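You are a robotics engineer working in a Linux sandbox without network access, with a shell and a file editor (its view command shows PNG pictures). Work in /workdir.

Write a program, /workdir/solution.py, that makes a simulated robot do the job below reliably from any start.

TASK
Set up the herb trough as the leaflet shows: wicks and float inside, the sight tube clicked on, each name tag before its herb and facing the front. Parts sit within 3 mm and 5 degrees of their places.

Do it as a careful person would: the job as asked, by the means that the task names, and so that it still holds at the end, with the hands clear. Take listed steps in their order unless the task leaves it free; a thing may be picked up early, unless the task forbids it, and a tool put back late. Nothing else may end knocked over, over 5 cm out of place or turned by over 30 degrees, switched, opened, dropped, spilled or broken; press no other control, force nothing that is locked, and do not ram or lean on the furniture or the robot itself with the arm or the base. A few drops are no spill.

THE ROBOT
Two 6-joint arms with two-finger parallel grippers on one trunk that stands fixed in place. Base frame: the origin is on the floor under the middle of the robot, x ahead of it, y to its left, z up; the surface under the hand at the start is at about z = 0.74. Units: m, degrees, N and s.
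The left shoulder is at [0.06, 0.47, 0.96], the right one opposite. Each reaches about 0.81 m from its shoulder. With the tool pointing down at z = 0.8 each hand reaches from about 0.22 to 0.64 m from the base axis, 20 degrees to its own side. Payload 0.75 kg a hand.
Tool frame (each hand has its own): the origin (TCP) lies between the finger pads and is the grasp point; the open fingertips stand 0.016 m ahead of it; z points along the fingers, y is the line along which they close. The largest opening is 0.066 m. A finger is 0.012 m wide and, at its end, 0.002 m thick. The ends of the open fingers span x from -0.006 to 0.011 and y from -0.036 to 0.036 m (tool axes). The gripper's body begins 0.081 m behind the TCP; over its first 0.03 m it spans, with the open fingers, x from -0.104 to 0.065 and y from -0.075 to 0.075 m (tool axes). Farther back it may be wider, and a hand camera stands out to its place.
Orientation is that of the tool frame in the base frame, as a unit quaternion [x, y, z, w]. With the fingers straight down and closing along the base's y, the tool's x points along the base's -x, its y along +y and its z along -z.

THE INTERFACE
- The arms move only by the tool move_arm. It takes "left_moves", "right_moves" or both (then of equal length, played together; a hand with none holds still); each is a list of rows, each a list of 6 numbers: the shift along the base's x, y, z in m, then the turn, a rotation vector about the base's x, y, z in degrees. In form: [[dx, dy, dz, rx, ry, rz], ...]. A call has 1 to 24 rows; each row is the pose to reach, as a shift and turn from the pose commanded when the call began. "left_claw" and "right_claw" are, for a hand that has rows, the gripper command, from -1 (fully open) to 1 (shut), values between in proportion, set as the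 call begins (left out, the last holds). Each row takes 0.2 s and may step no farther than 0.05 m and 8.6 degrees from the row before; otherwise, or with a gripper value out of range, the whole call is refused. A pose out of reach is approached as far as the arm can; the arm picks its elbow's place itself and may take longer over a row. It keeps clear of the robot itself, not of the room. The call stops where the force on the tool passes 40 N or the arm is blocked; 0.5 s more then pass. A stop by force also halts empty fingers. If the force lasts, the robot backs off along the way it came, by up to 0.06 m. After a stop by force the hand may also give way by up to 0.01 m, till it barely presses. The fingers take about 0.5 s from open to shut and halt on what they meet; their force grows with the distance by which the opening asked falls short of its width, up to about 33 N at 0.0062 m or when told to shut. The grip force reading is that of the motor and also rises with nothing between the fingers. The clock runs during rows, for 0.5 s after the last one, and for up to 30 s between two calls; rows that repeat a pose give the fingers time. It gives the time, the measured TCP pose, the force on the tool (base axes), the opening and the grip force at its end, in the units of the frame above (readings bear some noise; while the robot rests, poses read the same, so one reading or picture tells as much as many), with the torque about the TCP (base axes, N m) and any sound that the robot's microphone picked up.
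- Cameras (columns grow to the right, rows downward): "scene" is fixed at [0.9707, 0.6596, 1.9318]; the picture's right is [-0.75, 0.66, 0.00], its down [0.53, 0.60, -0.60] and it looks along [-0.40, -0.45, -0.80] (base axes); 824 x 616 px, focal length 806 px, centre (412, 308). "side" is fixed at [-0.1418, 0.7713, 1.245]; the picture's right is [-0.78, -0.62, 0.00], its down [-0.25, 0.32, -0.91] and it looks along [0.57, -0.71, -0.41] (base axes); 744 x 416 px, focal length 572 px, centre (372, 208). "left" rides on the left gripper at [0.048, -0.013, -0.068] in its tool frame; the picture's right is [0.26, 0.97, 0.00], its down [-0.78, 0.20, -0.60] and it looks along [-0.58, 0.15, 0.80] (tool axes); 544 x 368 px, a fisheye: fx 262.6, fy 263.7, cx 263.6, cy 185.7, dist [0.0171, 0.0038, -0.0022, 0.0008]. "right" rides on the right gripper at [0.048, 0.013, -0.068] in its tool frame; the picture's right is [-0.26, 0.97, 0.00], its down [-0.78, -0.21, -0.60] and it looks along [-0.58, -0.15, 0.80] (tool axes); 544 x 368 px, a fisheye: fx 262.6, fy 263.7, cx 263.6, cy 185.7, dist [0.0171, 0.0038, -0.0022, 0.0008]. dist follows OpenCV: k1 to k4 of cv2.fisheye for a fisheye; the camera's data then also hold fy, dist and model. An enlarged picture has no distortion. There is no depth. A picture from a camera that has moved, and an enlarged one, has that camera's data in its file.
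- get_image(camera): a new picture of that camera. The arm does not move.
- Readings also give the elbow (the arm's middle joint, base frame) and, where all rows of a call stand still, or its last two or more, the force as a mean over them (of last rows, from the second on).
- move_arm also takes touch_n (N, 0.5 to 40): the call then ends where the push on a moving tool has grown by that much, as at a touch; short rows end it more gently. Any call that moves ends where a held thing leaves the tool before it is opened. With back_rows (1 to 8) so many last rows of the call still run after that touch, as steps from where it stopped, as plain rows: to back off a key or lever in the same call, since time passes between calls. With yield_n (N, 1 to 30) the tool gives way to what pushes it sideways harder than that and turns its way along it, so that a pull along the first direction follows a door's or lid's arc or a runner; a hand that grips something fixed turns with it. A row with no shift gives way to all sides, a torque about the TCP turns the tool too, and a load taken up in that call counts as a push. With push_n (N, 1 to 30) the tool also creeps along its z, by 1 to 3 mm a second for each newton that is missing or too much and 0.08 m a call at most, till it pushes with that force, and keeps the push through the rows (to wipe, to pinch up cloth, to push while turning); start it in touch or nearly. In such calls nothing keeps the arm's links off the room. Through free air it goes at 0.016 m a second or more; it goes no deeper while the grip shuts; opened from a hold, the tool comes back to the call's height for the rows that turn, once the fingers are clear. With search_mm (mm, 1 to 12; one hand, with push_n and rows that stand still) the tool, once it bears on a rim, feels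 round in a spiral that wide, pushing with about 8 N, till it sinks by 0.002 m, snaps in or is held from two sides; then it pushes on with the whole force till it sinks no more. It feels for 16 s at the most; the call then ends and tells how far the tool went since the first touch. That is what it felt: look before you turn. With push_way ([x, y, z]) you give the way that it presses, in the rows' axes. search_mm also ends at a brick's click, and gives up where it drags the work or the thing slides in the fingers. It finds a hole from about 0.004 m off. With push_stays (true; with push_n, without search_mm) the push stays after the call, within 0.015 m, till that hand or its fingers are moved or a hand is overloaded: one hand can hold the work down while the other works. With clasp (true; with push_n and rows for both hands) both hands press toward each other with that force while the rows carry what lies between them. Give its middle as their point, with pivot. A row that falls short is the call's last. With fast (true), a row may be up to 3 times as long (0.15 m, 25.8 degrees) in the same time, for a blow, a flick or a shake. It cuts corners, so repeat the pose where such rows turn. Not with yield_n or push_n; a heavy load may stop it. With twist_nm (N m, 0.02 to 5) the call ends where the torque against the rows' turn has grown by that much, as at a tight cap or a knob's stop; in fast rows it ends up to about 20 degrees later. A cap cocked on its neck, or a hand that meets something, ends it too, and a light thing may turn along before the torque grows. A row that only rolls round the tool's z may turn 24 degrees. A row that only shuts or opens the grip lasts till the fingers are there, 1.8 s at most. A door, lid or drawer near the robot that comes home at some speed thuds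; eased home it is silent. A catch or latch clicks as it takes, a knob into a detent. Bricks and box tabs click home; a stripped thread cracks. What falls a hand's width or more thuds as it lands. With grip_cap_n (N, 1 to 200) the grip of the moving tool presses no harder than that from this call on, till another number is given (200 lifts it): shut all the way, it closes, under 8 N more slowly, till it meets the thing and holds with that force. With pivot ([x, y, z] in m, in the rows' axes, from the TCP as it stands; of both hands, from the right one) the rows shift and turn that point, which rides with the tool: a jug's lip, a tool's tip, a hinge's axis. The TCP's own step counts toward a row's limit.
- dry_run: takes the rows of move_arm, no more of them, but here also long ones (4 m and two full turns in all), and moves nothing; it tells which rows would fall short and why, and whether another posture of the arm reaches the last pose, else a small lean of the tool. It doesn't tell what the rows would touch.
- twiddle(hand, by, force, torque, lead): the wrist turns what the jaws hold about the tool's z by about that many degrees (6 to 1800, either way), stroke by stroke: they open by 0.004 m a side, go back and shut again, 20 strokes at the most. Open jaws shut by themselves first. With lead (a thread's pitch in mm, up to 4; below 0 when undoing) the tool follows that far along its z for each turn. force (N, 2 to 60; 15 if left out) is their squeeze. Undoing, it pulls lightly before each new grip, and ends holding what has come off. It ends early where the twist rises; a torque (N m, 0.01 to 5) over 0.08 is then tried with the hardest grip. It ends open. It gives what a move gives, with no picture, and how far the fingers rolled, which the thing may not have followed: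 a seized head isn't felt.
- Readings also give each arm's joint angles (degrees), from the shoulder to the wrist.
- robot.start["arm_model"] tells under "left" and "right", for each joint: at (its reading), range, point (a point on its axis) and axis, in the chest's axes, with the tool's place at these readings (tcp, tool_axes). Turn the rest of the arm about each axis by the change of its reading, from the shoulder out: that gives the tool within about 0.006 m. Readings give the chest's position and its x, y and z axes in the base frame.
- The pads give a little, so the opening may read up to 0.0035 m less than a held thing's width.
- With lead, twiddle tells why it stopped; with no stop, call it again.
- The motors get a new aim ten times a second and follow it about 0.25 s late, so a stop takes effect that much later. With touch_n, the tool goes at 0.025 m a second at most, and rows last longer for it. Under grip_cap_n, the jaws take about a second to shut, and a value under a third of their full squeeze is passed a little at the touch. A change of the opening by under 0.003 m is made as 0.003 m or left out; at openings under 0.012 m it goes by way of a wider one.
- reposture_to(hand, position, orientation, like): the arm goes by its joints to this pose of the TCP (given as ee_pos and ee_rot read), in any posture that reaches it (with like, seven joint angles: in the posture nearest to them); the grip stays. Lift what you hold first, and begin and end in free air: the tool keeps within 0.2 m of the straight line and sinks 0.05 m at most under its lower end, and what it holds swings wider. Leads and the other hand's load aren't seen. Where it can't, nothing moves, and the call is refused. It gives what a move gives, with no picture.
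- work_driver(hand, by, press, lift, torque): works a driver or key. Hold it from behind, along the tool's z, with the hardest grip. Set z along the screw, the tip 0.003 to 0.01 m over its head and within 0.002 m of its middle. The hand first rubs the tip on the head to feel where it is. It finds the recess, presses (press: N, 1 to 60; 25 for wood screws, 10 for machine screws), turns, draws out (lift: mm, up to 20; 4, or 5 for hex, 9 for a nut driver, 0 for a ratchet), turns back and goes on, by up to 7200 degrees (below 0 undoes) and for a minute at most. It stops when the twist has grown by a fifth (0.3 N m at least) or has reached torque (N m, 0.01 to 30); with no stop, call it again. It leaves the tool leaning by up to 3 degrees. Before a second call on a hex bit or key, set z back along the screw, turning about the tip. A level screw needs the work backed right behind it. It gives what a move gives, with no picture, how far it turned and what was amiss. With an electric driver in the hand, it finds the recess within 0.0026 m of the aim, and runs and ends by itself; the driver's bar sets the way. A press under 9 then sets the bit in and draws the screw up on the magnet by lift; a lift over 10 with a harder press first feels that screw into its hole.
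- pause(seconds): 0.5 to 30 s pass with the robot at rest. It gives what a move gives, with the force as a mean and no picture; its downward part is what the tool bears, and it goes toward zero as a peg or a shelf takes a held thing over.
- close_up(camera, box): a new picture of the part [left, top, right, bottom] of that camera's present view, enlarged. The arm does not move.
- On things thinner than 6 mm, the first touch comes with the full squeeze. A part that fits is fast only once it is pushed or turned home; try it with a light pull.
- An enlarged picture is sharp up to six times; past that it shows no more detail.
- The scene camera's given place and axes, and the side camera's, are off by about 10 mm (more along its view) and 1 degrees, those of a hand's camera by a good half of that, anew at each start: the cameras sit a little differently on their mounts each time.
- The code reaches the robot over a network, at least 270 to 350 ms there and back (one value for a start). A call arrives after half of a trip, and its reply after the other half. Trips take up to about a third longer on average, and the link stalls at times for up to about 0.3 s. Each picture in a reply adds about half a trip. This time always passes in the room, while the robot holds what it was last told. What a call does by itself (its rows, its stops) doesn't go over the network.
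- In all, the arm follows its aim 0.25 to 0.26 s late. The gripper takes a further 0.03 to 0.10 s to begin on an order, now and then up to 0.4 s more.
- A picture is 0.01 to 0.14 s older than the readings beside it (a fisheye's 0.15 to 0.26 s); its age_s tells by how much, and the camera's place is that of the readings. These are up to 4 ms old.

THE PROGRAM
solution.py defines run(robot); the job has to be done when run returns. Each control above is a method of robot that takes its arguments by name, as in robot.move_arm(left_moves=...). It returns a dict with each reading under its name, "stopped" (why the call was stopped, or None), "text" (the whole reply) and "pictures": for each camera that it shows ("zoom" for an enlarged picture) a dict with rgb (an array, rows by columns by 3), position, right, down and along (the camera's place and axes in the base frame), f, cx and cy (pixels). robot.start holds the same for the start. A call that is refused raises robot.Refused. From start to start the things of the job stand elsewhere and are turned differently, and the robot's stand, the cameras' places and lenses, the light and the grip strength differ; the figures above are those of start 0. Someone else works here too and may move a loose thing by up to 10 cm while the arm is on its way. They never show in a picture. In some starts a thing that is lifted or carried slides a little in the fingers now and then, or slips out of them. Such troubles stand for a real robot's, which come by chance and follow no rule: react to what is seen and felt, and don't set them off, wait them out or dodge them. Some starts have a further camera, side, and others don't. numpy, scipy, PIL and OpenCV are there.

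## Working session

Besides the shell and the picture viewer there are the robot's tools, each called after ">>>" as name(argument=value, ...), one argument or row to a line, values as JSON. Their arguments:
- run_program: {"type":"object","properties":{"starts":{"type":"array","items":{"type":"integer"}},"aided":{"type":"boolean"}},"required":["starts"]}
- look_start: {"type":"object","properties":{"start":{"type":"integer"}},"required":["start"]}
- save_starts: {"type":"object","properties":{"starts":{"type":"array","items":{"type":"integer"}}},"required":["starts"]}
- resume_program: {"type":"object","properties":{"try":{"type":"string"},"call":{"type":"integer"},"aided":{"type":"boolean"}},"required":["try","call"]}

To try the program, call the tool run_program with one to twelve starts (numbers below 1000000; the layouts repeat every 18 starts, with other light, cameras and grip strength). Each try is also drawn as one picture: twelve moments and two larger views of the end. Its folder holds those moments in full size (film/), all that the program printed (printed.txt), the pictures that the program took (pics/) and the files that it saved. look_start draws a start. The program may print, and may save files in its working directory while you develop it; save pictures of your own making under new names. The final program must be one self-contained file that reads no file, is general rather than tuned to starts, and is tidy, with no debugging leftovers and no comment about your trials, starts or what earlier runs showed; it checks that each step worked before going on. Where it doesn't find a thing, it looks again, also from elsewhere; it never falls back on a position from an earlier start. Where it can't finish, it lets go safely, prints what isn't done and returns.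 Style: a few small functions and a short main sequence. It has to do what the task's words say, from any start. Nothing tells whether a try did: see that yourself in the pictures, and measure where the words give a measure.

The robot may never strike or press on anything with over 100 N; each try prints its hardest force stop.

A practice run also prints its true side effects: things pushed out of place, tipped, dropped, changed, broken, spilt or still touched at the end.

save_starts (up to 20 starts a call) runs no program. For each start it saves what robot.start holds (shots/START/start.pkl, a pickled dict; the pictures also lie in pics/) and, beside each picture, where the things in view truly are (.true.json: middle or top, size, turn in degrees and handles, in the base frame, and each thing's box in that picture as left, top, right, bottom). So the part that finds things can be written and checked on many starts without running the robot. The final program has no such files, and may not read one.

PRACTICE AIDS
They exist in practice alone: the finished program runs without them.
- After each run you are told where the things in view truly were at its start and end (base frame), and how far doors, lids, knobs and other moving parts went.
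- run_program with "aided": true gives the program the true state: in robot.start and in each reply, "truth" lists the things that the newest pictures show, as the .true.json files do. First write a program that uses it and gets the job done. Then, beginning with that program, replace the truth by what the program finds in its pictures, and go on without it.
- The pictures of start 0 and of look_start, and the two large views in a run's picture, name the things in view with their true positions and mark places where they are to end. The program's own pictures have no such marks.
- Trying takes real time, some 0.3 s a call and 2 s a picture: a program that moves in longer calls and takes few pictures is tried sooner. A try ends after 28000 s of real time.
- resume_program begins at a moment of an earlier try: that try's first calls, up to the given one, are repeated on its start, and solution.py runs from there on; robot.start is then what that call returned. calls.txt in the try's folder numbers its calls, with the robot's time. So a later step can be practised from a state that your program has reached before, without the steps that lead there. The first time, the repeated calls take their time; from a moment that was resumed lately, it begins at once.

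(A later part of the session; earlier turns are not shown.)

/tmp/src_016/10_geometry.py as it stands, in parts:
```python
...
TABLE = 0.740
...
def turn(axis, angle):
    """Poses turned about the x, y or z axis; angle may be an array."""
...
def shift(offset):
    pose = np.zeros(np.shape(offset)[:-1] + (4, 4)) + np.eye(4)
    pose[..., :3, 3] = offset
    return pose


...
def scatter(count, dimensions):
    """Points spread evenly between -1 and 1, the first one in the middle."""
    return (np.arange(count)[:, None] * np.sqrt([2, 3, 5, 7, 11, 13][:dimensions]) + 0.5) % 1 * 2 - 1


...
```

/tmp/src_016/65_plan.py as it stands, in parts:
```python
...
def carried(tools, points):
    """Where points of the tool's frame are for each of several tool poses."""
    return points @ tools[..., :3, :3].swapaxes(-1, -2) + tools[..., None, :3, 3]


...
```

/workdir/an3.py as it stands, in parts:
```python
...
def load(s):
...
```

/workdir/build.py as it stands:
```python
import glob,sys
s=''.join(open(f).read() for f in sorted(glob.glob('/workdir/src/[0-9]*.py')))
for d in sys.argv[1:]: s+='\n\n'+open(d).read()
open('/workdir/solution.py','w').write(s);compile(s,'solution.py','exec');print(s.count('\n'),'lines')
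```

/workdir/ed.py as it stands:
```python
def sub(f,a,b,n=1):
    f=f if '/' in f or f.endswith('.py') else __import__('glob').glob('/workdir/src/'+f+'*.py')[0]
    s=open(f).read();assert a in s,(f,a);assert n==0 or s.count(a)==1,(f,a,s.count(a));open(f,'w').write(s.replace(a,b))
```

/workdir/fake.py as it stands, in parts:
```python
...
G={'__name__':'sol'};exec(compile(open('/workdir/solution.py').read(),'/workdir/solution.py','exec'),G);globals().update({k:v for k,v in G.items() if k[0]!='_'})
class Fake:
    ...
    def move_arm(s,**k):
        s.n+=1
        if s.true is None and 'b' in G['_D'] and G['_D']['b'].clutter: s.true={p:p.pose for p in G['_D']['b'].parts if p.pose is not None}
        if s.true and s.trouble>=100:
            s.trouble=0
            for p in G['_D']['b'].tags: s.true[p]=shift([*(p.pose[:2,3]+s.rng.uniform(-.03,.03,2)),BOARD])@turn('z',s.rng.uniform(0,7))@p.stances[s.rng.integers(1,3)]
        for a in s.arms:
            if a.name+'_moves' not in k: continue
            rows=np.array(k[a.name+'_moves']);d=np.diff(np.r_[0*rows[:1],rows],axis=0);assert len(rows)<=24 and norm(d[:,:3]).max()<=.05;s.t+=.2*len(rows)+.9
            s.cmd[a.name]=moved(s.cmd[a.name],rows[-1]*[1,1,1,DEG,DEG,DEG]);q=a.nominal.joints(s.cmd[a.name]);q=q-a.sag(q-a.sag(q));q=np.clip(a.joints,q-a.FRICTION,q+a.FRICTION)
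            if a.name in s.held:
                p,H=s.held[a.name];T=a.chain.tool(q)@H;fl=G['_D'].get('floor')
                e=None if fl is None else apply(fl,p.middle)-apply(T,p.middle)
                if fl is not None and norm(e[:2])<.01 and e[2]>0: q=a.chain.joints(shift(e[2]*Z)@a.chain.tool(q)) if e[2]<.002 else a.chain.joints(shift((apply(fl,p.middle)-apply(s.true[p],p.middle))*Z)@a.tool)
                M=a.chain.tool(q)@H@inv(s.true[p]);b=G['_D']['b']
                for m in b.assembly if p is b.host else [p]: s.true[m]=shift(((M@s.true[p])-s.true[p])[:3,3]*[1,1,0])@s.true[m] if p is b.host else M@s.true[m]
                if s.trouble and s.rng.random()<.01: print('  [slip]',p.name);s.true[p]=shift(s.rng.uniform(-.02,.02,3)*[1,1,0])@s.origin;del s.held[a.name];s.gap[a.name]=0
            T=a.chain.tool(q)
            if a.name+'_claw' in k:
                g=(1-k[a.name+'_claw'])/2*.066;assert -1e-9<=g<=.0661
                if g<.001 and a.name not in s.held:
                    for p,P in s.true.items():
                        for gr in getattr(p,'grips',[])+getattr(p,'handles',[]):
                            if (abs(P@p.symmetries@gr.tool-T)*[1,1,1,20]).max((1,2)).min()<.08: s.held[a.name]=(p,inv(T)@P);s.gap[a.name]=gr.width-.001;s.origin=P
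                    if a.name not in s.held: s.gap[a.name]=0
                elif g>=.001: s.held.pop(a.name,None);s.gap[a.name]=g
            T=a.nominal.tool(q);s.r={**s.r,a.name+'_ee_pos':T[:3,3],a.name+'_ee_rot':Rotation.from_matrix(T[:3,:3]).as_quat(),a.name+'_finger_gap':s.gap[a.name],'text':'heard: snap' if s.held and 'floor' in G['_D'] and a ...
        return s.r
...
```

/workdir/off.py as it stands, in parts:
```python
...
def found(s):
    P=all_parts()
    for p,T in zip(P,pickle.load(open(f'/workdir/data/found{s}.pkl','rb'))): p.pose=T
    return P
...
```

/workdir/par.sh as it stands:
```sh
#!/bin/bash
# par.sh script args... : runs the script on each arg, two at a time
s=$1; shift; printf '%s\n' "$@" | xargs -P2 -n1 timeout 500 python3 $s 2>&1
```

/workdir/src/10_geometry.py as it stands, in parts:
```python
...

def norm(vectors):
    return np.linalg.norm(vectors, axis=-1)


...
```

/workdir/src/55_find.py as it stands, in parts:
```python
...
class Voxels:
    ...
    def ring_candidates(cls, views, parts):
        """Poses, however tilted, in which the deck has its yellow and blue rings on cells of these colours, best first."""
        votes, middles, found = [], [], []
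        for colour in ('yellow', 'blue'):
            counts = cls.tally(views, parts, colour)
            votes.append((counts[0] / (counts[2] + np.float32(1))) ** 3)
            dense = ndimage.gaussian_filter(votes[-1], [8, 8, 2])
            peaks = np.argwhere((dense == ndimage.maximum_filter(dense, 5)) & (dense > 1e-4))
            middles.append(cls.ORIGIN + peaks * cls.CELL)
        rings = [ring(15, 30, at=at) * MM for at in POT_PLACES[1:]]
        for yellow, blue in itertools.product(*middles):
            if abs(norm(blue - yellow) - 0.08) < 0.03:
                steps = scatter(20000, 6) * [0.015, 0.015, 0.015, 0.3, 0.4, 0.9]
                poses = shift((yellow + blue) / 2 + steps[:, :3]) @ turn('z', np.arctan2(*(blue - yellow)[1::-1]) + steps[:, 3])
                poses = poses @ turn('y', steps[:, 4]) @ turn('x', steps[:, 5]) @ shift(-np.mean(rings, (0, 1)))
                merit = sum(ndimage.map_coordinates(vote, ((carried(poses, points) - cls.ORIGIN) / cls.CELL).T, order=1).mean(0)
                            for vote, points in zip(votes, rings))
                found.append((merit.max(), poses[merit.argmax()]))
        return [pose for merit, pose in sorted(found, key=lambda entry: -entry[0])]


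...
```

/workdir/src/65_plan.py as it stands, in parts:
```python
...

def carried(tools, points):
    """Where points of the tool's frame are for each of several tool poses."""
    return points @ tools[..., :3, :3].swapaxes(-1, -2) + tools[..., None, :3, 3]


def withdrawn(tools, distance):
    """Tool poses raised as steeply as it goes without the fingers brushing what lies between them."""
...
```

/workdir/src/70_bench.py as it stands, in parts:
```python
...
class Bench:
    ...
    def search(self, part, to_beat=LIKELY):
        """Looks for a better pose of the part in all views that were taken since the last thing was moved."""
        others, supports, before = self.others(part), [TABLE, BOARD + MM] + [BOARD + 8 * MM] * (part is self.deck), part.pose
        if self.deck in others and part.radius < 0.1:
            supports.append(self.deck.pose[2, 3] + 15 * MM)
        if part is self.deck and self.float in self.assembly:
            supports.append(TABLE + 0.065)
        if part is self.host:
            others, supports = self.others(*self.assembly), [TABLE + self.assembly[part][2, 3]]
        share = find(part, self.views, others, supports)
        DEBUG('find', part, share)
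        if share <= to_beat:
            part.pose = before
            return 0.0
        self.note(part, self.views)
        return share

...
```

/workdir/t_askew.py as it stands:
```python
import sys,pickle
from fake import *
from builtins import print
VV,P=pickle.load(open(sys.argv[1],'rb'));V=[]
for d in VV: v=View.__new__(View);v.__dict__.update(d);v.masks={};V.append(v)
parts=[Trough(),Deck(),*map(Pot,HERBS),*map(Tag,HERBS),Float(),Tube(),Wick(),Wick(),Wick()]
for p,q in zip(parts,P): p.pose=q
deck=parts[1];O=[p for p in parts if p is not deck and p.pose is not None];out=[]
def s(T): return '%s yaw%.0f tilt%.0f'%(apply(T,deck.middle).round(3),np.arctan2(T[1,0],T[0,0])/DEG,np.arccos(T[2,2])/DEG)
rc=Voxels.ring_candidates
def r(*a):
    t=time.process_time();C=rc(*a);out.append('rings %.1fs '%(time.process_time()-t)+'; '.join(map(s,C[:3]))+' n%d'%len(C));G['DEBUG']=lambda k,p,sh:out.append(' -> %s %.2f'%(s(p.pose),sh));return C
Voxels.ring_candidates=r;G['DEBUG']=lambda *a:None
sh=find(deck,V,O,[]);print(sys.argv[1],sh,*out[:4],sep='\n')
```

```bash
cd /workdir; python3 - <<'E'
from ed import sub
s=open('src/55_find.py').read()
a=s.index("        for yellow, blue in itertools.product(*middles):");b=s.index("        return [pose for merit, pose in sorted(found, key=lambda entry: -entry[0])]\n")
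s=s[:a]+'''        middle, steps = np.mean(rings, (0, 1)), scatter(1000, 6) * [0.012, 0.012, 0.012, 0.9, 0.4, 0.3]
        for yellow, blue in itertools.product(*middles):
            if abs(norm(blue - yellow) - 0.08) < 0.04:
                pose = shift((yellow + blue) / 2) @ turn('z', np.arctan2(*(blue - yellow)[1::-1]))
                for step in (steps * 0.75 ** stage for stage in range(8)):
                    poses = pose @ shift(step[:, :3]) @ turn('z', step[:, 5]) @ turn('y', step[:, 4]) @ turn('x', step[:, 3])
                    cells = [(carried(poses, points - middle) - cls.ORIGIN) / cls.CELL for points in rings]
                    merit = np.prod([ndimage.map_coordinates(vote, at.T, order=1).mean(0) for vote, at in zip(votes, cells)], 0)
                    pose = poses[merit.argmax()]
                found.append((merit.max(), pose @ shift(-middle)))
'''+s[b:]
open('src/55_find.py','w').write(s)
t='''def carried(tools, points):
    """Where points of the tool's frame are for each of several tool poses."""
    return points @ tools[..., :3, :3].swapaxes(-1, -2) + tools[..., None, :3, 3]


'''
sub('65',t,'')
sub('10','def norm(vectors):','''def carried(poses, points):
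    """Where the points are for each of several poses."""
    return points @ poses[..., :3, :3].swapaxes(-1, -2) + poses[..., None, :3, 3]


def norm(vectors):''')
E
python3 build.py dev_log.py; ./par.sh t_askew.py /tmp/dump_* | grep -v "^rings" | cut -c1-70 | paste - - - - -
```

```text
1769 lines
/tmp/dump_27_246.pkl	0.9706806282722513	 -> [0.566 0.185 0.758] yaw-39 tilt3 0.97	 -> [0.62  0.218 0.762] yaw-104 tilt8 0.25	 -> [0.815 0.098 0.777] yaw146 tilt41 0.19
/tmp/dump_27_276.pkl	0.9910802775024777	 -> [0.528 0.197 0.76 ] yaw-24 tilt3 0.99	 -> [0.599 0.247 0.761] yaw-116 tilt3 0.24	 -> [ 0.742 -0.323  0.759] yaw66 tilt18 0.18
/tmp/dump_27_335.pkl	0.9737510584250635	 -> [ 0.527 -0.016  0.824] yaw-94 tilt18 0.97	 -> [ 0.582 -0.041  0.844] yaw-157 tilt23 0.25	 -> [ 0.529 -0.018  0.812] yaw-99 tilt32 0.14
/tmp/dump_27_443.pkl	0.9490605427974947	 -> [ 0.527 -0.016  0.824] yaw-94 tilt17 0.95	 -> [ 0.523 -0.014  0.813] yaw-94 tilt39 0.20	 -> [0.547 0.029 0.835] yaw107 tilt21 0.23
/tmp/dump_48_257.pkl	0.8398375984251969	 -> [0.614 0.139 0.779] yaw-48 tilt32 0.84	 -> [0.676 0.334 0.799] yaw80 tilt90 0.13	 -> [ 0.695 -0.061  0.786] yaw51 tilt41 0.20
/tmp/dump_50_366.pkl	0.9860360360360361	 -> [ 0.448 -0.115  0.809] yaw-85 tilt1 0.99	 -> [ 0.707 -0.419  0.749] yaw27 tilt14 0.15	 -> [ 0.699 -0.144  0.772] yaw-84 tilt35 0.23
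/tmp/dump_48_316.pkl	0.8260303173851257	 -> [0.614 0.139 0.778] yaw-48 tilt32 0.83	 -> [ 0.728 -0.028  0.806] yaw-70 tilt42 0.23	 -> [0.731 0.132 0.792] yaw-157 tilt46 0.20
/tmp/dump_50_425.pkl	0.9688635184224182	 -> [ 0.448 -0.115  0.809] yaw-85 tilt0 0.97	 -> [ 0.713 -0.362  0.761] yaw102 tilt46 0.19	 -> [ 0.706 -0.043  0.834] yaw56 tilt41 0.15
```

```bash
cd /workdir; python3 - <<'E'
from ed import sub
sub('70','''        if part is self.deck and self.float in self.assembly:
            supports.append(TABLE + 0.065)
''','')
sub('fake.py','''        if s.true and s.trouble>=100:''','''        if s.true and s.trouble==200:
            b=G['_D']['b']
            if b.float in b.assembly: s.trouble=0;s.true[b.deck]=pickle.load(open('/tmp/askew.pkl','rb'));b.doubtful.add(b.deck)
        elif s.true and s.trouble>=100:''')
E
python3 build.py dev_log.py; echo "pickle.dump(deck.pose,open('/tmp/askew.pkl','wb'))" >> t_askew.py; python3 t_askew.py /tmp/dump_48_316.pkl >/dev/null; ./par.sh fake.py runs/016_start48:200 runs/016_start46 runs/016_start53 runs/016_start50:3; grep -h "PRINT\|CRASH\|plan deck\|Error" /tmp/fake_{48,46,53,50}/log.txt; grep "find wick" /tmp/fake_46/log.txt
```

```text
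1767 lines
{'The herb trough is set up.': 1}
{'The herb trough is set up.': 1}
{'[slip] wick': 1, 'Trying again: the wick slipped from the fingers.': 1, '[slip] basil tag': 1, 'Trying again: the basil tag slipped from the fingers.': 1, '[slip] chives tag': 1, 'Trying again: the chives tag slipped from the fingers.': 1, 'The herb trough is set up.': 1}
{'The herb trough is set up.': 1}
#221 422s plan deck inf cpu 35
#239 461s plan deck 3.1 l w31 l-42/e52>l-10/e45 [0.463, -0.022, 0.798] cpu 36
#528 898s PRINT The herb trough is set up.
#529 902s PRINT runs/016_start48:200 calls 529 sim 902 cpu 67
#179 364s plan deck 1.8 l w31 l20/e98>l19/e66 [0.447, -0.005, 0.799] cpu 40
#444 768s PRINT The herb trough is set up.
#445 771s PRINT runs/016_start46 calls 445 sim 771 cpu 49
#211 411s plan deck 1.6 l w31 l20/e108>l19/e54 [0.491, -0.011, 0.799] cpu 56
#518 883s PRINT The herb trough is set up.
#519 887s PRINT runs/016_start53 calls 519 sim 887 cpu 91
#103 225s PRINT   [slip] wick
#103 225s PRINT Trying again: the wick slipped from the fingers.
#269 517s plan deck 3.1 l w31 l45/e91>l44/e45 [0.442, -0.101, 0.798] cpu 52
#437 767s PRINT   [slip] basil tag
#437 767s PRINT Trying again: the basil tag slipped from the fingers.
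#502 890s PRINT   [slip] chives tag
#502 890s PRINT Trying again: the chives tag slipped from the fingers.
#580 1041s PRINT The herb trough is set up.
#581 1045s PRINT runs/016_start50:3 calls 581 sim 1045 cpu 65
#32 94s find wick 0.94 ([0.344, 0.105, 0.761], '')
#32 94s find wick 0.94 ([0.346, 0.069, 0.761], '')
#32 94s find wick 0.85 ([0.583, 0.052, 0.76], '')
```

>>> run_program(
  starts=[54,66,37,38,39,41,47,49,68,61,71,64],
  aided=true,
)

```text
start 54: the program ran to its end; ended at 814 s after 469 calls; force stops 0; side effects: none; picture: runs/017_start54/film.png
truly, at the start (base frame, m): herb trough middle [0.494, -0.009, 0.777], turned -87.0 degrees; trough deck middle [0.455, 0.355, 0.768], turned 0.0 degrees; basil pot middle [0.491, -0.382, 0.806], turned -18.0 degrees; basil name tag middle [0.564, -0.26, 0.769], turned -89.0 degrees; wick stick middle [0.382, -0.032, 0.761], turned 120.0 degrees; chives pot middle [0.312, -0.474, 0.797], turned -28.0 degrees; chives name tag middle [0.459, -0.261, 0.769], turned -89.0 degrees; wick stick middle [0.556, 0.482, 0.761], turned 31.0 degrees; sage pot middle [0.405, -0.267, 0.806], turned 90.0 degrees; sage name tag middle [0.354, -0.262, 0.769], turned -89.0 degrees; wick stick middle [0.556, 0.179, 0.77], turned 42.0 degrees; gauge float middle [0.509, 0.214, 0.793], turned -15.0 degrees; sight tube middle [0.575, 0.225, 0.774], turned 90.0 degrees; herb pot board middle [0.46, -0.321, 0.752], turned -89.0 degrees; trough deck board middle [0.455, 0.3, 0.752], turned -90.0 degrees; serviette middle [0.713, -0.339, 0.76], its own corners [[0.642, -0.375, 0.751], [0.669, -0.269, 0.758], [0.671, -0.286, 0.757], [0.787, -0.435, 0.741]], 25% lying open
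truly, at the end (base frame, m): herb trough middle [0.492, -0.007, 0.777], turned -86.0 degrees; trough deck middle [0.493, -0.006, 0.809], turned -86.0 degrees; basil pot middle [0.501, 0.095, 0.834], turned 116.0 degrees; basil name tag middle [0.446, 0.091, 0.818], turned -86.0 degrees; wick stick middle [0.511, -0.066, 0.766], turned 69.0 degrees; chives pot middle [0.506, 0.016, 0.834], turned 126.0 degrees; chives name tag middle [0.452, 0.012, 0.818], turned -86.0 degrees; wick stick middle [0.506, 0.014, 0.766], turned -164.0 degrees; sage pot middle [0.511, -0.065, 0.834], turned -77.0 degrees; sage name tag middle [0.456, -0.068, 0.818], turned -86.0 degrees; wick stick middle [0.5, 0.094, 0.766], turned -169.0 degrees; gauge float middle [0.522, -0.124, 0.789], turned 47.0 degrees; sight tube middle [0.522, -0.123, 0.838], turned 10.0 degrees; red sock middle [0.458, 0.525, 0.759], its own corners (two of the hem, then the upper outer ends) [[0.535, 0.537, 0.747], [0.431, 0.544, 0.741], [0.449, 0.512, 0.741], [0.446, 0.466, 0.743]], the middle of its top edge [0.483, 0.539, 0.797], 34% lying open; trough deck board middle [0.455, 0.3, 0.752], turned -90.0 degrees; herb pot board middle [0.46, -0.32, 0.752], turned -89.0 degrees
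{'The herb trough is set up.': 1}

start 66: the program ran to its end; ended at 1071 s after 600 calls; force stops 0; side effects: none; picture: runs/017_start66/film.png
truly, at the start (base frame, m): herb trough middle [0.538, -0.017, 0.777], turned -96.0 degrees; trough deck middle [0.499, 0.36, 0.768], turned -2.0 degrees; basil pot middle [0.65, -0.348, 0.806], turned -90.0 degrees; basil name tag middle [0.61, -0.26, 0.769], turned -90.0 degrees; wick stick middle [0.508, 0.166, 0.761], turned 43.0 degrees; chives pot middle [0.693, -0.063, 0.769], turned -4.0 degrees; chives name tag middle [0.505, -0.26, 0.769], turned -90.0 degrees; wick stick middle [0.459, 0.203, 0.77], turned 106.0 degrees; sage pot middle [0.564, -0.484, 0.797], turned -134.0 degrees; sage name tag middle [0.4, -0.26, 0.769], turned -90.0 degrees; wick stick middle [0.425, -0.06, 0.761], turned -18.0 degrees; gauge float middle [0.525, 0.217, 0.793], turned -19.0 degrees; sight tube middle [0.615, 0.227, 0.774], turned 88.0 degrees; herb pot board middle [0.505, -0.32, 0.752], turned -90.0 degrees; trough deck board middle [0.497, 0.305, 0.752], turned -92.0 degrees
truly, at the end (base frame, m): herb trough middle [0.497, -0.02, 0.777], turned -96.0 degrees; trough deck middle [0.496, -0.021, 0.809], turned -96.0 degrees; basil pot middle [0.52, 0.077, 0.834], turned -78.0 degrees; basil name tag middle [0.466, 0.082, 0.818], turned -96.0 degrees; wick stick middle [0.521, 0.078, 0.766], turned 147.0 degrees; chives pot middle [0.513, -0.002, 0.834], turned 3.0 degrees; chives name tag middle [0.459, 0.003, 0.818], turned -96.0 degrees; wick stick middle [0.514, -0.002, 0.766], turned -10.0 degrees; sage pot middle [0.505, -0.082, 0.834], turned -13.0 degrees; sage name tag middle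 [0.45, -0.076, 0.818], turned -94.0 degrees; wick stick middle [0.505, -0.081, 0.766], turned -20.0 degrees; gauge float middle [0.507, -0.14, 0.789], turned -49.0 degrees; sight tube middle [0.506, -0.14, 0.838], turned 39.0 degrees; herb pot board middle [0.505, -0.32, 0.752], turned -90.0 degrees; trough deck board middle [0.497, 0.305, 0.752], turned -92.0 degrees; red sock middle [0.508, 0.526, 0.759], its own corners (two of the hem, then the upper outer ends) [[0.584, 0.537, 0.747], [0.481, 0.544, 0.741], [0.499, 0.513, 0.741], [0.496, 0.466, 0.743]], the middle of its top edge [0.533, 0.539, 0.797], 34% lying open
{'The herb trough is set up.': 1}

start 37: the program ran to its end; ended at 892 s after 501 calls; force stops 0; side effects: none; picture: runs/017_start37/film.png
truly, at the start (base frame, m): herb trough middle [0.443, -0.023, 0.777], turned -88.0 degrees; trough deck middle [0.423, 0.386, 0.768], turned 7.0 degrees; basil pot middle [0.484, -0.477, 0.797], turned 83.0 degrees; basil name tag middle [0.51, -0.26, 0.769], turned -90.0 degrees; wick stick middle [0.346, 0.103, 0.761], turned 147.0 degrees; chives pot middle [0.324, -0.124, 0.797], turned -17.0 degrees; chives name tag middle [0.405, -0.26, 0.769], turned -90.0 degrees; wick stick middle [0.355, 0.166, 0.746], turned -7.0 degrees; sage pot middle [0.371, -0.485, 0.797], turned -162.0 degrees; sage name tag middle [0.3, -0.26, 0.769], turned -90.0 degrees; wick stick middle [0.308, 0.279, 0.77], turned 18.0 degrees; gauge float middle [0.468, 0.239, 0.793], turned 91.0 degrees; sight tube middle [0.547, 0.233, 0.774], turned 145.0 degrees; herb pot board middle [0.405, -0.32, 0.752], turned -90.0 degrees; serviette middle [0.663, -0.339, 0.76], its own corners [[0.592,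 -0.375, 0.751], [0.619, -0.269, 0.758], [0.621, -0.286, 0.757], [0.737, -0.435, 0.741]], 25% lying open; trough deck board middle [0.417, 0.313, 0.752], turned -89.0 degrees
truly, at the end (base frame, m): herb trough middle [0.445, -0.025, 0.777], turned -87.0 degrees; trough deck middle [0.446, -0.025, 0.809], turned -87.0 degrees; basil pot middle [0.456, 0.077, 0.834], turned -147.0 degrees; basil name tag middle [0.401, 0.074, 0.818], turned -87.0 degrees; wick stick middle [0.458, -0.004, 0.766], turned 116.0 degrees; chives pot middle [0.459, -0.003, 0.834], turned -47.0 degrees; chives name tag middle [0.405, -0.006, 0.818], turned -87.0 degrees; wick stick middle [0.455, 0.076, 0.766], turned 112.0 degrees; sage pot middle [0.462, -0.083, 0.834], turned -76.0 degrees; sage name tag middle [0.408, -0.086, 0.818], turned -87.0 degrees; wick stick middle [0.462, -0.084, 0.766], turned -140.0 degrees; gauge float middle [0.473, -0.142, 0.789], turned -14.0 degrees; sight tube middle [0.473, -0.142, 0.838], turned 150.0 degrees; red sock middle [0.408, 0.525, 0.759], its own corners (two of the hem, then the upper outer ends) [[0.485, 0.537, 0.747], [0.381, 0.544, 0.741], [0.399, 0.512, 0.741], [0.396, 0.466, 0.743]], the middle of its top edge [0.433, 0.539, 0.797], 34% lying open; herb pot board middle [0.405, -0.32, 0.752], turned -90.0 degrees; trough deck board middle [0.419, 0.314, 0.752], turned -89.0 degrees
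{'The herb trough is set up.': 1}

start 38: the program ran to its end; ended at 1023 s after 565 calls; force stops 0; side effects: none; picture: runs/017_start38/film.png
truly, at the start (base frame, m): herb trough middle [0.516, -0.025, 0.777], turned -89.0 degrees; trough deck middle [0.522, 0.347, 0.768], turned -3.0 degrees; basil pot middle [0.61, -0.421, 0.806], turned -41.0 degrees; basil name tag middle [0.61, -0.26, 0.769], turned -90.0 degrees; wick stick middle [0.329, 0.294, 0.746], turned -99.0 degrees; chives pot middle [0.362, -0.378, 0.806], turned -100.0 degrees; chives name tag middle [0.505, -0.26, 0.769], turned -90.0 degrees; wick stick middle [0.415, -0.028, 0.761], turned 9.0 degrees; sage pot middle [0.527, -0.531, 0.797], turned -86.0 degrees; sage name tag middle [0.4, -0.26, 0.769], turned -90.0 degrees; wick stick middle [0.341, 0.035, 0.761], turned 108.0 degrees; gauge float middle [0.582, 0.196, 0.793], turned -39.0 degrees; sight tube middle [0.636, 0.212, 0.774], turned 87.0 degrees; herb pot board middle [0.505, -0.32, 0.752], turned -90.0 degrees; trough deck board middle [0.52, 0.292, 0.752], turned -93.0 degrees
truly, at the end (base frame, m): herb trough middle [0.515, -0.027, 0.777], turned -89.0 degrees; trough deck middle [0.514, -0.027, 0.809], turned -89.0 degrees; basil pot middle [0.527, 0.074, 0.834], turned -127.0 degrees; basil name tag middle [0.473, 0.072, 0.818], turned -89.0 degrees; wick stick middle [0.527, 0.073, 0.766], turned 116.0 degrees; chives pot middle [0.528, -0.006, 0.834], turned -22.0 degrees; chives name tag middle [0.474, -0.007, 0.818], turned -89.0 degrees; wick stick middle [0.528, -0.007, 0.766], turned 55.0 degrees; sage pot middle [0.528, -0.086, 0.834], turned 66.0 degrees; sage name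 tag middle [0.475, -0.087, 0.818], turned -88.0 degrees; wick stick middle [0.529, -0.087, 0.766], turned 20.0 degrees; gauge float middle [0.539, -0.145, 0.789], turned -3.0 degrees; sight tube middle [0.538, -0.145, 0.838], turned -159.0 degrees; red sock middle [0.508, 0.525, 0.759], its own corners (two of the hem, then the upper outer ends) [[0.585, 0.537, 0.747], [0.481, 0.544, 0.741], [0.499, 0.512, 0.741], [0.496, 0.466, 0.743]], the middle of its top edge [0.533, 0.539, 0.797], 34% lying open; herb pot board middle [0.505, -0.32, 0.752], turned -90.0 degrees; trough deck board middle [0.52, 0.292, 0.752], turned -93.0 degrees
{'The herb trough is set up.': 1}

start 39: the program ran to its end; ended at 959 s after 551 calls; force stops 0; side effects: none; picture: runs/017_start39/film.png
truly, at the start (base frame, m): herb trough middle [0.437, -0.016, 0.777], turned -92.0 degrees; trough deck middle [0.413, 0.368, 0.768], turned 4.0 degrees; basil pot middle [0.548, -0.483, 0.797], turned -158.0 degrees; basil name tag middle [0.513, -0.262, 0.769], turned -88.0 degrees; wick stick middle [0.24, 0.077, 0.761], turned -113.0 degrees; chives pot middle [0.293, -0.01, 0.797], turned -57.0 degrees; chives name tag middle [0.408, -0.265, 0.769], turned -88.0 degrees; wick stick middle [0.346, 0.151, 0.761], turned -4.0 degrees; sage pot middle [0.29, -0.406, 0.806], turned 160.0 degrees; sage name tag middle [0.303, -0.268, 0.769], turned -88.0 degrees; wick stick middle [0.583, 0.283, 0.77], turned -93.0 degrees; gauge float middle [0.465, 0.254, 0.793], turned -141.0 degrees; sight tube middle [0.542, 0.246, 0.774], turned 94.0 degrees; herb pot board middle [0.41, -0.325, 0.752], turned -88.0 degrees; trough deck board middle [0.417, 0.313, 0.752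], turned -86.0 degrees; serviette middle [0.663, -0.339, 0.76], its own corners [[0.592, -0.375, 0.751], [0.619, -0.269, 0.758], [0.621, -0.286, 0.757], [0.737, -0.435, 0.741]], 25% lying open
truly, at the end (base frame, m): herb trough middle [0.436, -0.015, 0.777], turned -92.0 degrees; trough deck middle [0.435, -0.014, 0.809], turned -92.0 degrees; basil pot middle [0.453, 0.087, 0.834], turned -37.0 degrees; basil name tag middle [0.398, 0.088, 0.818], turned -91.0 degrees; wick stick middle [0.448, -0.075, 0.766], turned 92.0 degrees; chives pot middle [0.45, 0.006, 0.834], turned 74.0 degrees; chives name tag middle [0.396, 0.008, 0.818], turned -92.0 degrees; wick stick middle [0.45, 0.005, 0.766], turned 37.0 degrees; sage pot middle [0.449, -0.073, 0.834], turned -120.0 degrees; sage name tag middle [0.394, -0.073, 0.818], turned -91.0 degrees; wick stick middle [0.453, 0.086, 0.766], turned -75.0 degrees; gauge float middle [0.454, -0.133, 0.789], turned 163.0 degrees; sight tube middle [0.454, -0.132, 0.838], turned 138.0 degrees; red sock middle [0.408, 0.525, 0.759], its own corners (two of the hem, then the upper outer ends) [[0.485, 0.537, 0.747], [0.381, 0.544, 0.741], [0.399, 0.512, 0.741], [0.396, 0.466, 0.743]], the middle of its top edge [0.433, 0.539, 0.797], 34% lying open; herb pot board middle [0.409, -0.325, 0.752], turned -88.0 degrees; trough deck board middle [0.417, 0.313, 0.752], turned -86.0 degrees
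{'Trying again: the left arm does not reach there.': 1, 'The herb trough is set up.': 1}

start 41: the program ran to its end; ended at 878 s after 428 calls; force stops 0; side effects: herb float is still touched; picture: runs/017_start41/film.png
truly, at the start (base frame, m): herb trough middle [0.54, -0.004, 0.777], turned -87.0 degrees; trough deck middle [0.483, 0.358, 0.768], turned 1.0 degrees; basil pot middle [0.696, -0.068, 0.769], turned -18.0 degrees; basil name tag middle [0.611, -0.255, 0.769], turned -86.0 degrees; wick stick middle [0.35, 0.074, 0.761], turned -71.0 degrees; chives pot middle [0.385, -0.098, 0.797], turned -85.0 degrees; chives name tag middle [0.506, -0.262, 0.769], turned -86.0 degrees; wick stick middle [0.506, 0.192, 0.77], turned 66.0 degrees; sage pot middle [0.661, -0.568, 0.769], turned -173.0 degrees; sage name tag middle [0.401, -0.269, 0.769], turned -86.0 degrees; wick stick middle [0.373, 0.142, 0.761], turned 145.0 degrees; gauge float middle [0.534, 0.229, 0.793], turned 91.0 degrees; sight tube middle [0.604, 0.23, 0.774], turned 91.0 degrees; trough deck board middle [0.483, 0.303, 0.752], turned -89.0 degrees; herb pot board middle [0.51, -0.322, 0.752], turned -86.0 degrees; red sock middle [0.761, 0.28, 0.759], its own corners (two of the hem, then the upper outer ends) [[0.805, 0.32, 0.745], [0.744, 0.246, 0.742], [0.774, 0.225, 0.742], [0.717, 0.234, 0.742]], the middle of its top edge [0.76, 0.32, 0.765], 36% lying open
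truly, at the end (base frame, m): herb trough middle [0.541, -0.007, 0.777], turned -87.0 degrees; trough deck middle [0.483, 0.358, 0.768], turned 1.0 degrees; basil pot middle [0.696, -0.068, 0.769], turned -18.0 degrees; basil name tag middle [0.611, -0.255, 0.769], turned -86.0 degrees; wick stick middle [0.559, -0.066, 0.766], turned -115.0 degrees; chives pot middle [0.385, -0.098, 0.797], turned -85.0 degrees; chives name tag middle [0.506, -0.262, 0.769], turned -86.0 degrees; wick stick middle [0.55, 0.093, 0.766], turned 84.0 degrees; sage pot middle [0.661, -0.568, 0.769], turned -173.0 degrees; sage name tag middle [0.401, -0.269, 0.769], turned -86.0 degrees; wick stick middle [0.554, 0.013, 0.766], turned 161.0 degrees; gauge float middle [0.169, -0.018, 0.086], turned 102.0 degrees; sight tube middle [0.604, 0.23, 0.774], turned 91.0 degrees; trough deck board middle [0.483, 0.303, 0.752], turned -89.0 degrees; red sock middle [0.508, 0.525, 0.759], its own corners (two of the hem, then the upper outer ends) [[0.585, 0.537, 0.747], [0.481, 0.544, 0.741], [0.499, 0.512, 0.741], [0.496, 0.466, 0.743]], the middle of its top edge [0.533, 0.539, 0.797], 34% lying open; herb pot board middle [0.51, -0.322, 0.752], turned -86.0 degrees
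{'Given up: the float was not found within reach. Not in place: deck, basil pot, chives pot, sage pot, basil tag, chives tag, sage tag, float, sight tub': 1}

start 47: the program ran to its end; ended at 761 s after 442 calls; force stops 0; side effects: none; picture: runs/017_start47/film.png
truly, at the start (base frame, m): herb trough middle [0.484, -0.072, 0.777], turned -95.0 degrees; trough deck middle [0.471, 0.319, 0.768], turned 0.0 degrees; basil pot middle [0.685, -0.546, 0.797], turned -180.0 degrees; basil name tag middle [0.56, -0.31, 0.769], turned -90.0 degrees; wick stick middle [0.273, -0.013, 0.761], turned 95.0 degrees; chives pot middle [0.455, -0.581, 0.797], turned -53.0 degrees; chives name tag middle [0.455, -0.31, 0.769], turned -90.0 degrees; wick stick middle [0.628, 0.105, 0.761], turned -20.0 degrees; sage pot middle [0.3, -0.154, 0.797], turned -86.0 degrees; sage name tag middle [0.35, -0.31, 0.769], turned -90.0 degrees; wick stick middle [0.311, 0.065, 0.761], turned -37.0 degrees; gauge float middle [0.52, 0.189, 0.793], turned 90.0 degrees; sight tube middle [0.587, 0.175, 0.774], turned -95.0 degrees; herb pot board middle [0.455, -0.37, 0.752], turned -90.0 degrees; trough deck board middle [0.471, 0.264, 0.752], turned -90.0 degrees; serviette middle [0.713, -0.389, 0.76], its own corners [[0.642, -0.425, 0.751], [0.669, -0.319, 0.758], [0.671, -0.336, 0.757], [0.787, -0.485, 0.741]], 25% lying open
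truly, at the end (base frame, m): herb trough middle [0.484, -0.071, 0.777], turned -95.0 degrees; trough deck middle [0.485, -0.07, 0.809], turned -94.0 degrees; basil pot middle [0.507, 0.03, 0.834], turned -82.0 degrees; basil name tag middle [0.453, 0.033, 0.818], turned -95.0 degrees; wick stick middle [0.494, -0.131, 0.766], turned 61.0 degrees; chives pot middle [0.501, -0.05, 0.834], turned 130.0 degrees; chives name tag middle [0.447, -0.046, 0.818], turned -94.0 degrees; wick stick middle [0.506, 0.029, 0.766], turned 14.0 degrees; sage pot middle [0.495, -0.13, 0.834], turned -56.0 degrees; sage name tag middle [0.44, -0.127, 0.818], turned -94.0 degrees; wick stick middle [0.5, -0.051, 0.766], turned -128.0 degrees; gauge float middle [0.497, -0.19, 0.789], turned -75.0 degrees; sight tube middle [0.498, -0.189, 0.838], turned -152.0 degrees; red sock middle [0.458, 0.475, 0.759], its own corners (two of the hem, then the upper outer ends) [[0.535, 0.487, 0.747], [0.431, 0.494, 0.741], [0.449, 0.462, 0.741], [0.446, 0.416, 0.743]], the middle of its top edge [0.483, 0.489, 0.797], 34% lying open; herb pot board middle [0.455, -0.37, 0.752], turned -90.0 degrees; trough deck board middle [0.471, 0.264, 0.752], turned -90.0 degrees
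{'The herb trough is set up.': 1}

start 49: the program ran to its end; ended at 940 s after 553 calls; force stops 0; side effects: none; picture: runs/017_start49/film.png
truly, at the start (base frame, m): herb trough middle [0.538, -0.017, 0.777], turned -90.0 degrees; trough deck middle [0.485, 0.355, 0.768], turned 2.0 degrees; basil pot middle [0.463, -0.293, 0.806], turned -1.0 degrees; basil name tag middle [0.613, -0.254, 0.769], turned -90.0 degrees; wick stick middle [0.381, 0.053, 0.761], turned 135.0 degrees; chives pot middle [0.565, -0.496, 0.797], turned -174.0 degrees; chives name tag middle [0.508, -0.255, 0.769], turned -90.0 degrees; wick stick middle [0.449, 0.008, 0.761], turned 170.0 degrees; sage pot middle [0.374, -0.433, 0.806], turned 10.0 degrees; sage name tag middle [0.403, -0.255, 0.769], turned -90.0 degrees; wick stick middle [0.364, 0.175, 0.77], turned -64.0 degrees; gauge float middle [0.534, 0.207, 0.793], turned 70.0 degrees; sight tube middle [0.61, 0.23, 0.774], turned 92.0 degrees; trough deck board middle [0.487, 0.3, 0.752], turned -88.0 degrees; herb pot board middle [0.508, -0.315, 0.752], turned -90.0 degrees
truly, at the end (base frame, m): herb trough middle [0.54, -0.019, 0.777], turned -89.0 degrees; trough deck middle [0.541, -0.018, 0.809], turned -89.0 degrees; basil pot middle [0.553, 0.082, 0.834], turned -51.0 degrees; basil name tag middle [0.499, 0.08, 0.818], turned -88.0 degrees; wick stick middle [0.554, 0.002, 0.766], turned 157.0 degrees; chives pot middle [0.555, 0.003, 0.834], turned -46.0 degrees; chives name tag middle [0.501, 0.001, 0.818], turned -88.0 degrees; wick stick middle [0.552, 0.081, 0.766], turned 157.0 degrees; sage pot middle [0.557, -0.077, 0.834], turned 170.0 degrees; sage name tag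 middle [0.503, -0.079, 0.818], turned -88.0 degrees; wick stick middle [0.556, -0.078, 0.766], turned -122.0 degrees; gauge float middle [0.565, -0.137, 0.789], turned 59.0 degrees; sight tube middle [0.566, -0.135, 0.838], turned 141.0 degrees; trough deck board middle [0.487, 0.3, 0.752], turned -88.0 degrees; red sock middle [0.508, 0.525, 0.759], its own corners (two of the hem, then the upper outer ends) [[0.585, 0.537, 0.747], [0.481, 0.544, 0.741], [0.499, 0.512, 0.741], [0.496, 0.466, 0.743]], the middle of its top edge [0.533, 0.539, 0.797], 34% lying open; herb pot board middle [0.508, -0.315, 0.752], turned -90.0 degrees
{'The herb trough is set up.': 1}

start 68: the program ran to its end; ended at 1411 s after 697 calls; force stops 1, the hardest at 40 N; side effects: none; picture: runs/017_start68/film.png
truly, at the start (base frame, m): herb trough middle [0.504, -0.105, 0.777], turned -85.0 degrees; trough deck middle [0.447, 0.265, 0.768], turned -2.0 degrees; basil pot middle [0.438, -0.606, 0.797], turned 114.0 degrees; basil name tag middle [0.553, -0.352, 0.769], turned -88.0 degrees; wick stick middle [0.319, 0.042, 0.761], turned 167.0 degrees; chives pot middle [0.532, -0.512, 0.806], turned -1.0 degrees; chives name tag middle [0.448, -0.355, 0.769], turned -88.0 degrees; wick stick middle [0.576, 0.057, 0.746], turned -3.0 degrees; sage pot middle [0.43, -0.452, 0.806], turned -42.0 degrees; sage name tag middle [0.344, -0.359, 0.769], turned -88.0 degrees; wick stick middle [0.602, -0.003, 0.761], turned 112.0 degrees; gauge float middle [0.492, 0.133, 0.793], turned 88.0 degrees; sight tube middle [0.562, 0.13, 0.774], turned 88.0 degrees; herb pot board middle [0.451, -0.415, 0.752], turned -88.0 degrees; trough deck board middle [0.445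, 0.21, 0.752], turned -92.0 degrees; serviette middle [0.713, -0.439, 0.76], its own corners [[0.642, -0.475, 0.751], [0.669, -0.369, 0.758], [0.671, -0.386, 0.757], [0.787, -0.535, 0.741]], 25% lying open
truly, at the end (base frame, m): herb trough middle [0.444, -0.116, 0.777], turned -85.0 degrees; trough deck middle [0.444, -0.117, 0.809], turned -85.0 degrees; basil pot middle [0.45, -0.015, 0.834], turned 139.0 degrees; basil name tag middle [0.397, -0.02, 0.818], turned -85.0 degrees; wick stick middle [0.463, -0.175, 0.766], turned 123.0 degrees; chives pot middle [0.458, -0.096, 0.834], turned -110.0 degrees; chives name tag middle [0.402, -0.101, 0.818], turned -85.0 degrees; wick stick middle [0.45, -0.015, 0.766], turned -161.0 degrees; sage pot middle [0.464, -0.176, 0.834], turned -59.0 degrees; sage name tag middle [0.409, -0.18, 0.818], turned -85.0 degrees; wick stick middle [0.457, -0.095, 0.766], turned 88.0 degrees; gauge float middle [0.477, -0.232, 0.789], turned 130.0 degrees; sight tube middle [0.476, -0.233, 0.838], turned -116.0 degrees; red sock middle [0.458, 0.425, 0.759], its own corners (two of the hem, then the upper outer ends) [[0.535, 0.437, 0.747], [0.431, 0.444, 0.741], [0.449, 0.412, 0.741], [0.446, 0.366, 0.743]], the middle of its top edge [0.483, 0.439, 0.797], 34% lying open; herb pot board middle [0.451, -0.415, 0.752], turned -88.0 degrees; trough deck board middle [0.445, 0.21, 0.752], turned -92.0 degrees
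{'Trying again: the deck slipped from the fingers.': 2, 'Trying again: the right arm was stopped: stopped in row 2 (right hand): the force on the tool passed its limit at 40 N (the readings are from after th': 1, 'The herb trough is set up.': 1}

start 61: the program ran to its end; ended at 896 s after 489 calls; force stops 0; side effects: none; picture: runs/017_start61/film.png
truly, at the start (base frame, m): herb trough middle [0.487, -0.061, 0.777], turned -89.0 degrees; trough deck middle [0.474, 0.307, 0.768], turned 168.0 degrees; basil pot middle [0.582, -0.495, 0.806], turned 59.0 degrees; basil name tag middle [0.565, -0.314, 0.769], turned -95.0 degrees; wick stick middle [0.293, -0.114, 0.761], turned -29.0 degrees; chives pot middle [0.445, -0.621, 0.769], turned 172.0 degrees; chives name tag middle [0.461, -0.305, 0.769], turned -95.0 degrees; wick stick middle [0.381, -0.108, 0.761], turned 31.0 degrees; sage pot middle [0.309, -0.468, 0.806], turned -9.0 degrees; sage name tag middle [0.356, -0.297, 0.769], turned -95.0 degrees; wick stick middle [0.363, 0.028, 0.761], turned 53.0 degrees; gauge float middle [0.513, 0.165, 0.793], turned 64.0 degrees; sight tube middle [0.558, 0.172, 0.774], turned 53.0 degrees; herb pot board middle [0.456, -0.365, 0.752], turned -95.0 degrees; trough deck board middle [0.451, 0.242, 0.752], turned -93.0 degrees
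truly, at the end (base frame, m): herb trough middle [0.485, -0.063, 0.777], turned -90.0 degrees; trough deck middle [0.484, -0.063, 0.809], turned -90.0 degrees; basil pot middle [0.498, 0.038, 0.834], turned 180.0 degrees; basil name tag middle [0.443, 0.037, 0.818], turned -90.0 degrees; wick stick middle [0.499, -0.123, 0.766], turned -98.0 degrees; chives pot middle [0.498, -0.043, 0.834], turned -70.0 degrees; chives name tag middle [0.444, -0.043, 0.818], turned -90.0 degrees; wick stick middle [0.498, 0.038, 0.766], turned 97.0 degrees; sage pot middle [0.498, -0.124, 0.834], turned 168.0 degrees; sage name tag middle [0.445, -0.123, 0.818], turned -90.0 degrees; wick stick middle [0.499, -0.043, 0.766], turned 9.0 degrees; gauge float middle [0.507, -0.181, 0.789], turned 176.0 degrees; sight tube middle [0.507, -0.181, 0.838], turned -126.0 degrees; red sock middle [0.458, 0.475, 0.759], its own corners (two of the hem, then the upper outer ends) [[0.535, 0.487, 0.747], [0.431, 0.494, 0.741], [0.449, 0.462, 0.741], [0.446, 0.416, 0.743]], the middle of its top edge [0.483, 0.489, 0.797], 34% lying open; herb pot board middle [0.455, -0.365, 0.752], turned -95.0 degrees; trough deck board middle [0.441, 0.243, 0.752], turned -92.0 degrees
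{'The herb trough is set up.': 1}

start 71: the program ran to its end; ended at 1279 s after 645 calls; force stops 0; side effects: none; picture: runs/017_start71/film.png
truly, at the start (base frame, m): herb trough middle [0.536, -0.013, 0.777], turned -97.0 degrees; trough deck middle [0.497, 0.363, 0.768], turned -3.0 degrees; basil pot middle [0.618, -0.388, 0.806], turned 172.0 degrees; basil name tag middle [0.603, -0.279, 0.769], turned -92.0 degrees; wick stick middle [0.622, 0.159, 0.751], turned 164.0 degrees; chives pot middle [0.697, -0.482, 0.797], turned 57.0 degrees; chives name tag middle [0.498, -0.275, 0.769], turned -92.0 degrees; wick stick middle [0.357, 0.103, 0.761], turned -85.0 degrees; sage pot middle [0.406, -0.573, 0.769], turned -178.0 degrees; sage name tag middle [0.393, -0.27, 0.769], turned -92.0 degrees; wick stick middle [0.367, 0.014, 0.761], turned 106.0 degrees; gauge float middle [0.545, 0.213, 0.793], turned 50.0 degrees; sight tube middle [0.594, 0.219, 0.774], turned 120.0 degrees; herb pot board middle [0.496, -0.335, 0.752], turned -92.0 degrees
truly, at the end (base frame, m): herb trough middle [0.541, -0.008, 0.777], turned -96.0 degrees; trough deck middle [0.541, -0.008, 0.809], turned -96.0 degrees; basil pot middle [0.566, 0.089, 0.834], turned 111.0 degrees; basil name tag middle [0.512, 0.095, 0.818], turned -97.0 degrees; wick stick middle [0.566, 0.09, 0.766], turned 73.0 degrees; chives pot middle [0.557, 0.01, 0.834], turned 125.0 degrees; chives name tag middle [0.503, 0.016, 0.818], turned -96.0 degrees; wick stick middle [0.548, -0.069, 0.766], turned -131.0 degrees; sage pot middle [0.549, -0.069, 0.834], turned 5.0 degrees; sage name tag middle [0.494, -0.063, 0.818], turned -96.0 degrees; wick stick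 middle [0.557, 0.011, 0.766], turned 58.0 degrees; gauge float middle [0.55, -0.127, 0.789], turned 113.0 degrees; sight tube middle [0.55, -0.128, 0.838], turned -62.0 degrees; herb pot board middle [0.495, -0.335, 0.752], turned -92.0 degrees; trough deck board middle [0.497, 0.306, 0.752], turned -93.0 degrees; red sock middle [0.508, 0.525, 0.759], its own corners (two of the hem, then the upper outer ends) [[0.585, 0.537, 0.747], [0.481, 0.544, 0.741], [0.499, 0.512, 0.741], [0.496, 0.466, 0.743]], the middle of its top edge [0.533, 0.539, 0.797], 34% lying open
{'Trying again: the sage pot slipped from the fingers.': 2, 'The herb trough is set up.': 1}

start 64: the program ran to its end; ended at 996 s after 548 calls; force stops 0; side effects: none; picture: runs/017_start64/film.png
truly, at the start (base frame, m): herb trough middle [0.488, -0.008, 0.777], turned -89.0 degrees; trough deck middle [0.431, 0.391, 0.768], turned 177.0 degrees; basil pot middle [0.597, -0.286, 0.806], turned -94.0 degrees; basil name tag middle [0.552, -0.28, 0.769], turned -95.0 degrees; wick stick middle [0.343, 0.068, 0.761], turned -27.0 degrees; chives pot middle [0.437, -0.485, 0.797], turned -138.0 degrees; chives name tag middle [0.447, -0.271, 0.769], turned -95.0 degrees; wick stick middle [0.579, 0.049, 0.761], turned -125.0 degrees; sage pot middle [0.31, -0.398, 0.806], turned 9.0 degrees; sage name tag middle [0.342, -0.262, 0.769], turned -95.0 degrees; wick stick middle [0.34, 0.103, 0.761], turned -135.0 degrees; gauge float middle [0.505, 0.225, 0.793], turned 90.0 degrees; sight tube middle [0.575, 0.225, 0.774], turned 90.0 degrees; herb pot board middle [0.442, -0.33, 0.752], turned -95.0 degrees; trough deck board middle [0.455, 0.3, 0.752], turned -90.0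 degrees
truly, at the end (base frame, m): herb trough middle [0.44, -0.006, 0.777], turned -89.0 degrees; trough deck middle [0.441, -0.007, 0.809], turned -89.0 degrees; basil pot middle [0.453, 0.094, 0.834], turned -34.0 degrees; basil name tag middle [0.399, 0.092, 0.818], turned -89.0 degrees; wick stick middle [0.454, 0.014, 0.766], turned -158.0 degrees; chives pot middle [0.455, 0.014, 0.834], turned 38.0 degrees; chives name tag middle [0.401, 0.013, 0.818], turned -89.0 degrees; wick stick middle [0.452, 0.094, 0.766], turned -96.0 degrees; sage pot middle [0.456, -0.066, 0.834], turned -127.0 degrees; sage name tag middle [0.402, -0.068, 0.818], turned -89.0 degrees; wick stick middle [0.456, -0.066, 0.766], turned 180.0 degrees; gauge float middle [0.465, -0.124, 0.789], turned 20.0 degrees; sight tube middle [0.465, -0.124, 0.838], turned 91.0 degrees; herb pot board middle [0.441, -0.331, 0.752], turned -95.0 degrees; red sock middle [0.458, 0.526, 0.759], its own corners (two of the hem, then the upper outer ends) [[0.534, 0.537, 0.747], [0.431, 0.544, 0.741], [0.449, 0.513, 0.741], [0.446, 0.466, 0.743]], the middle of its top edge [0.483, 0.539, 0.797], 34% lying open; trough deck board middle [0.455, 0.3, 0.752], turned -90.0 degrees
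{'The herb trough is set up.': 1}
```

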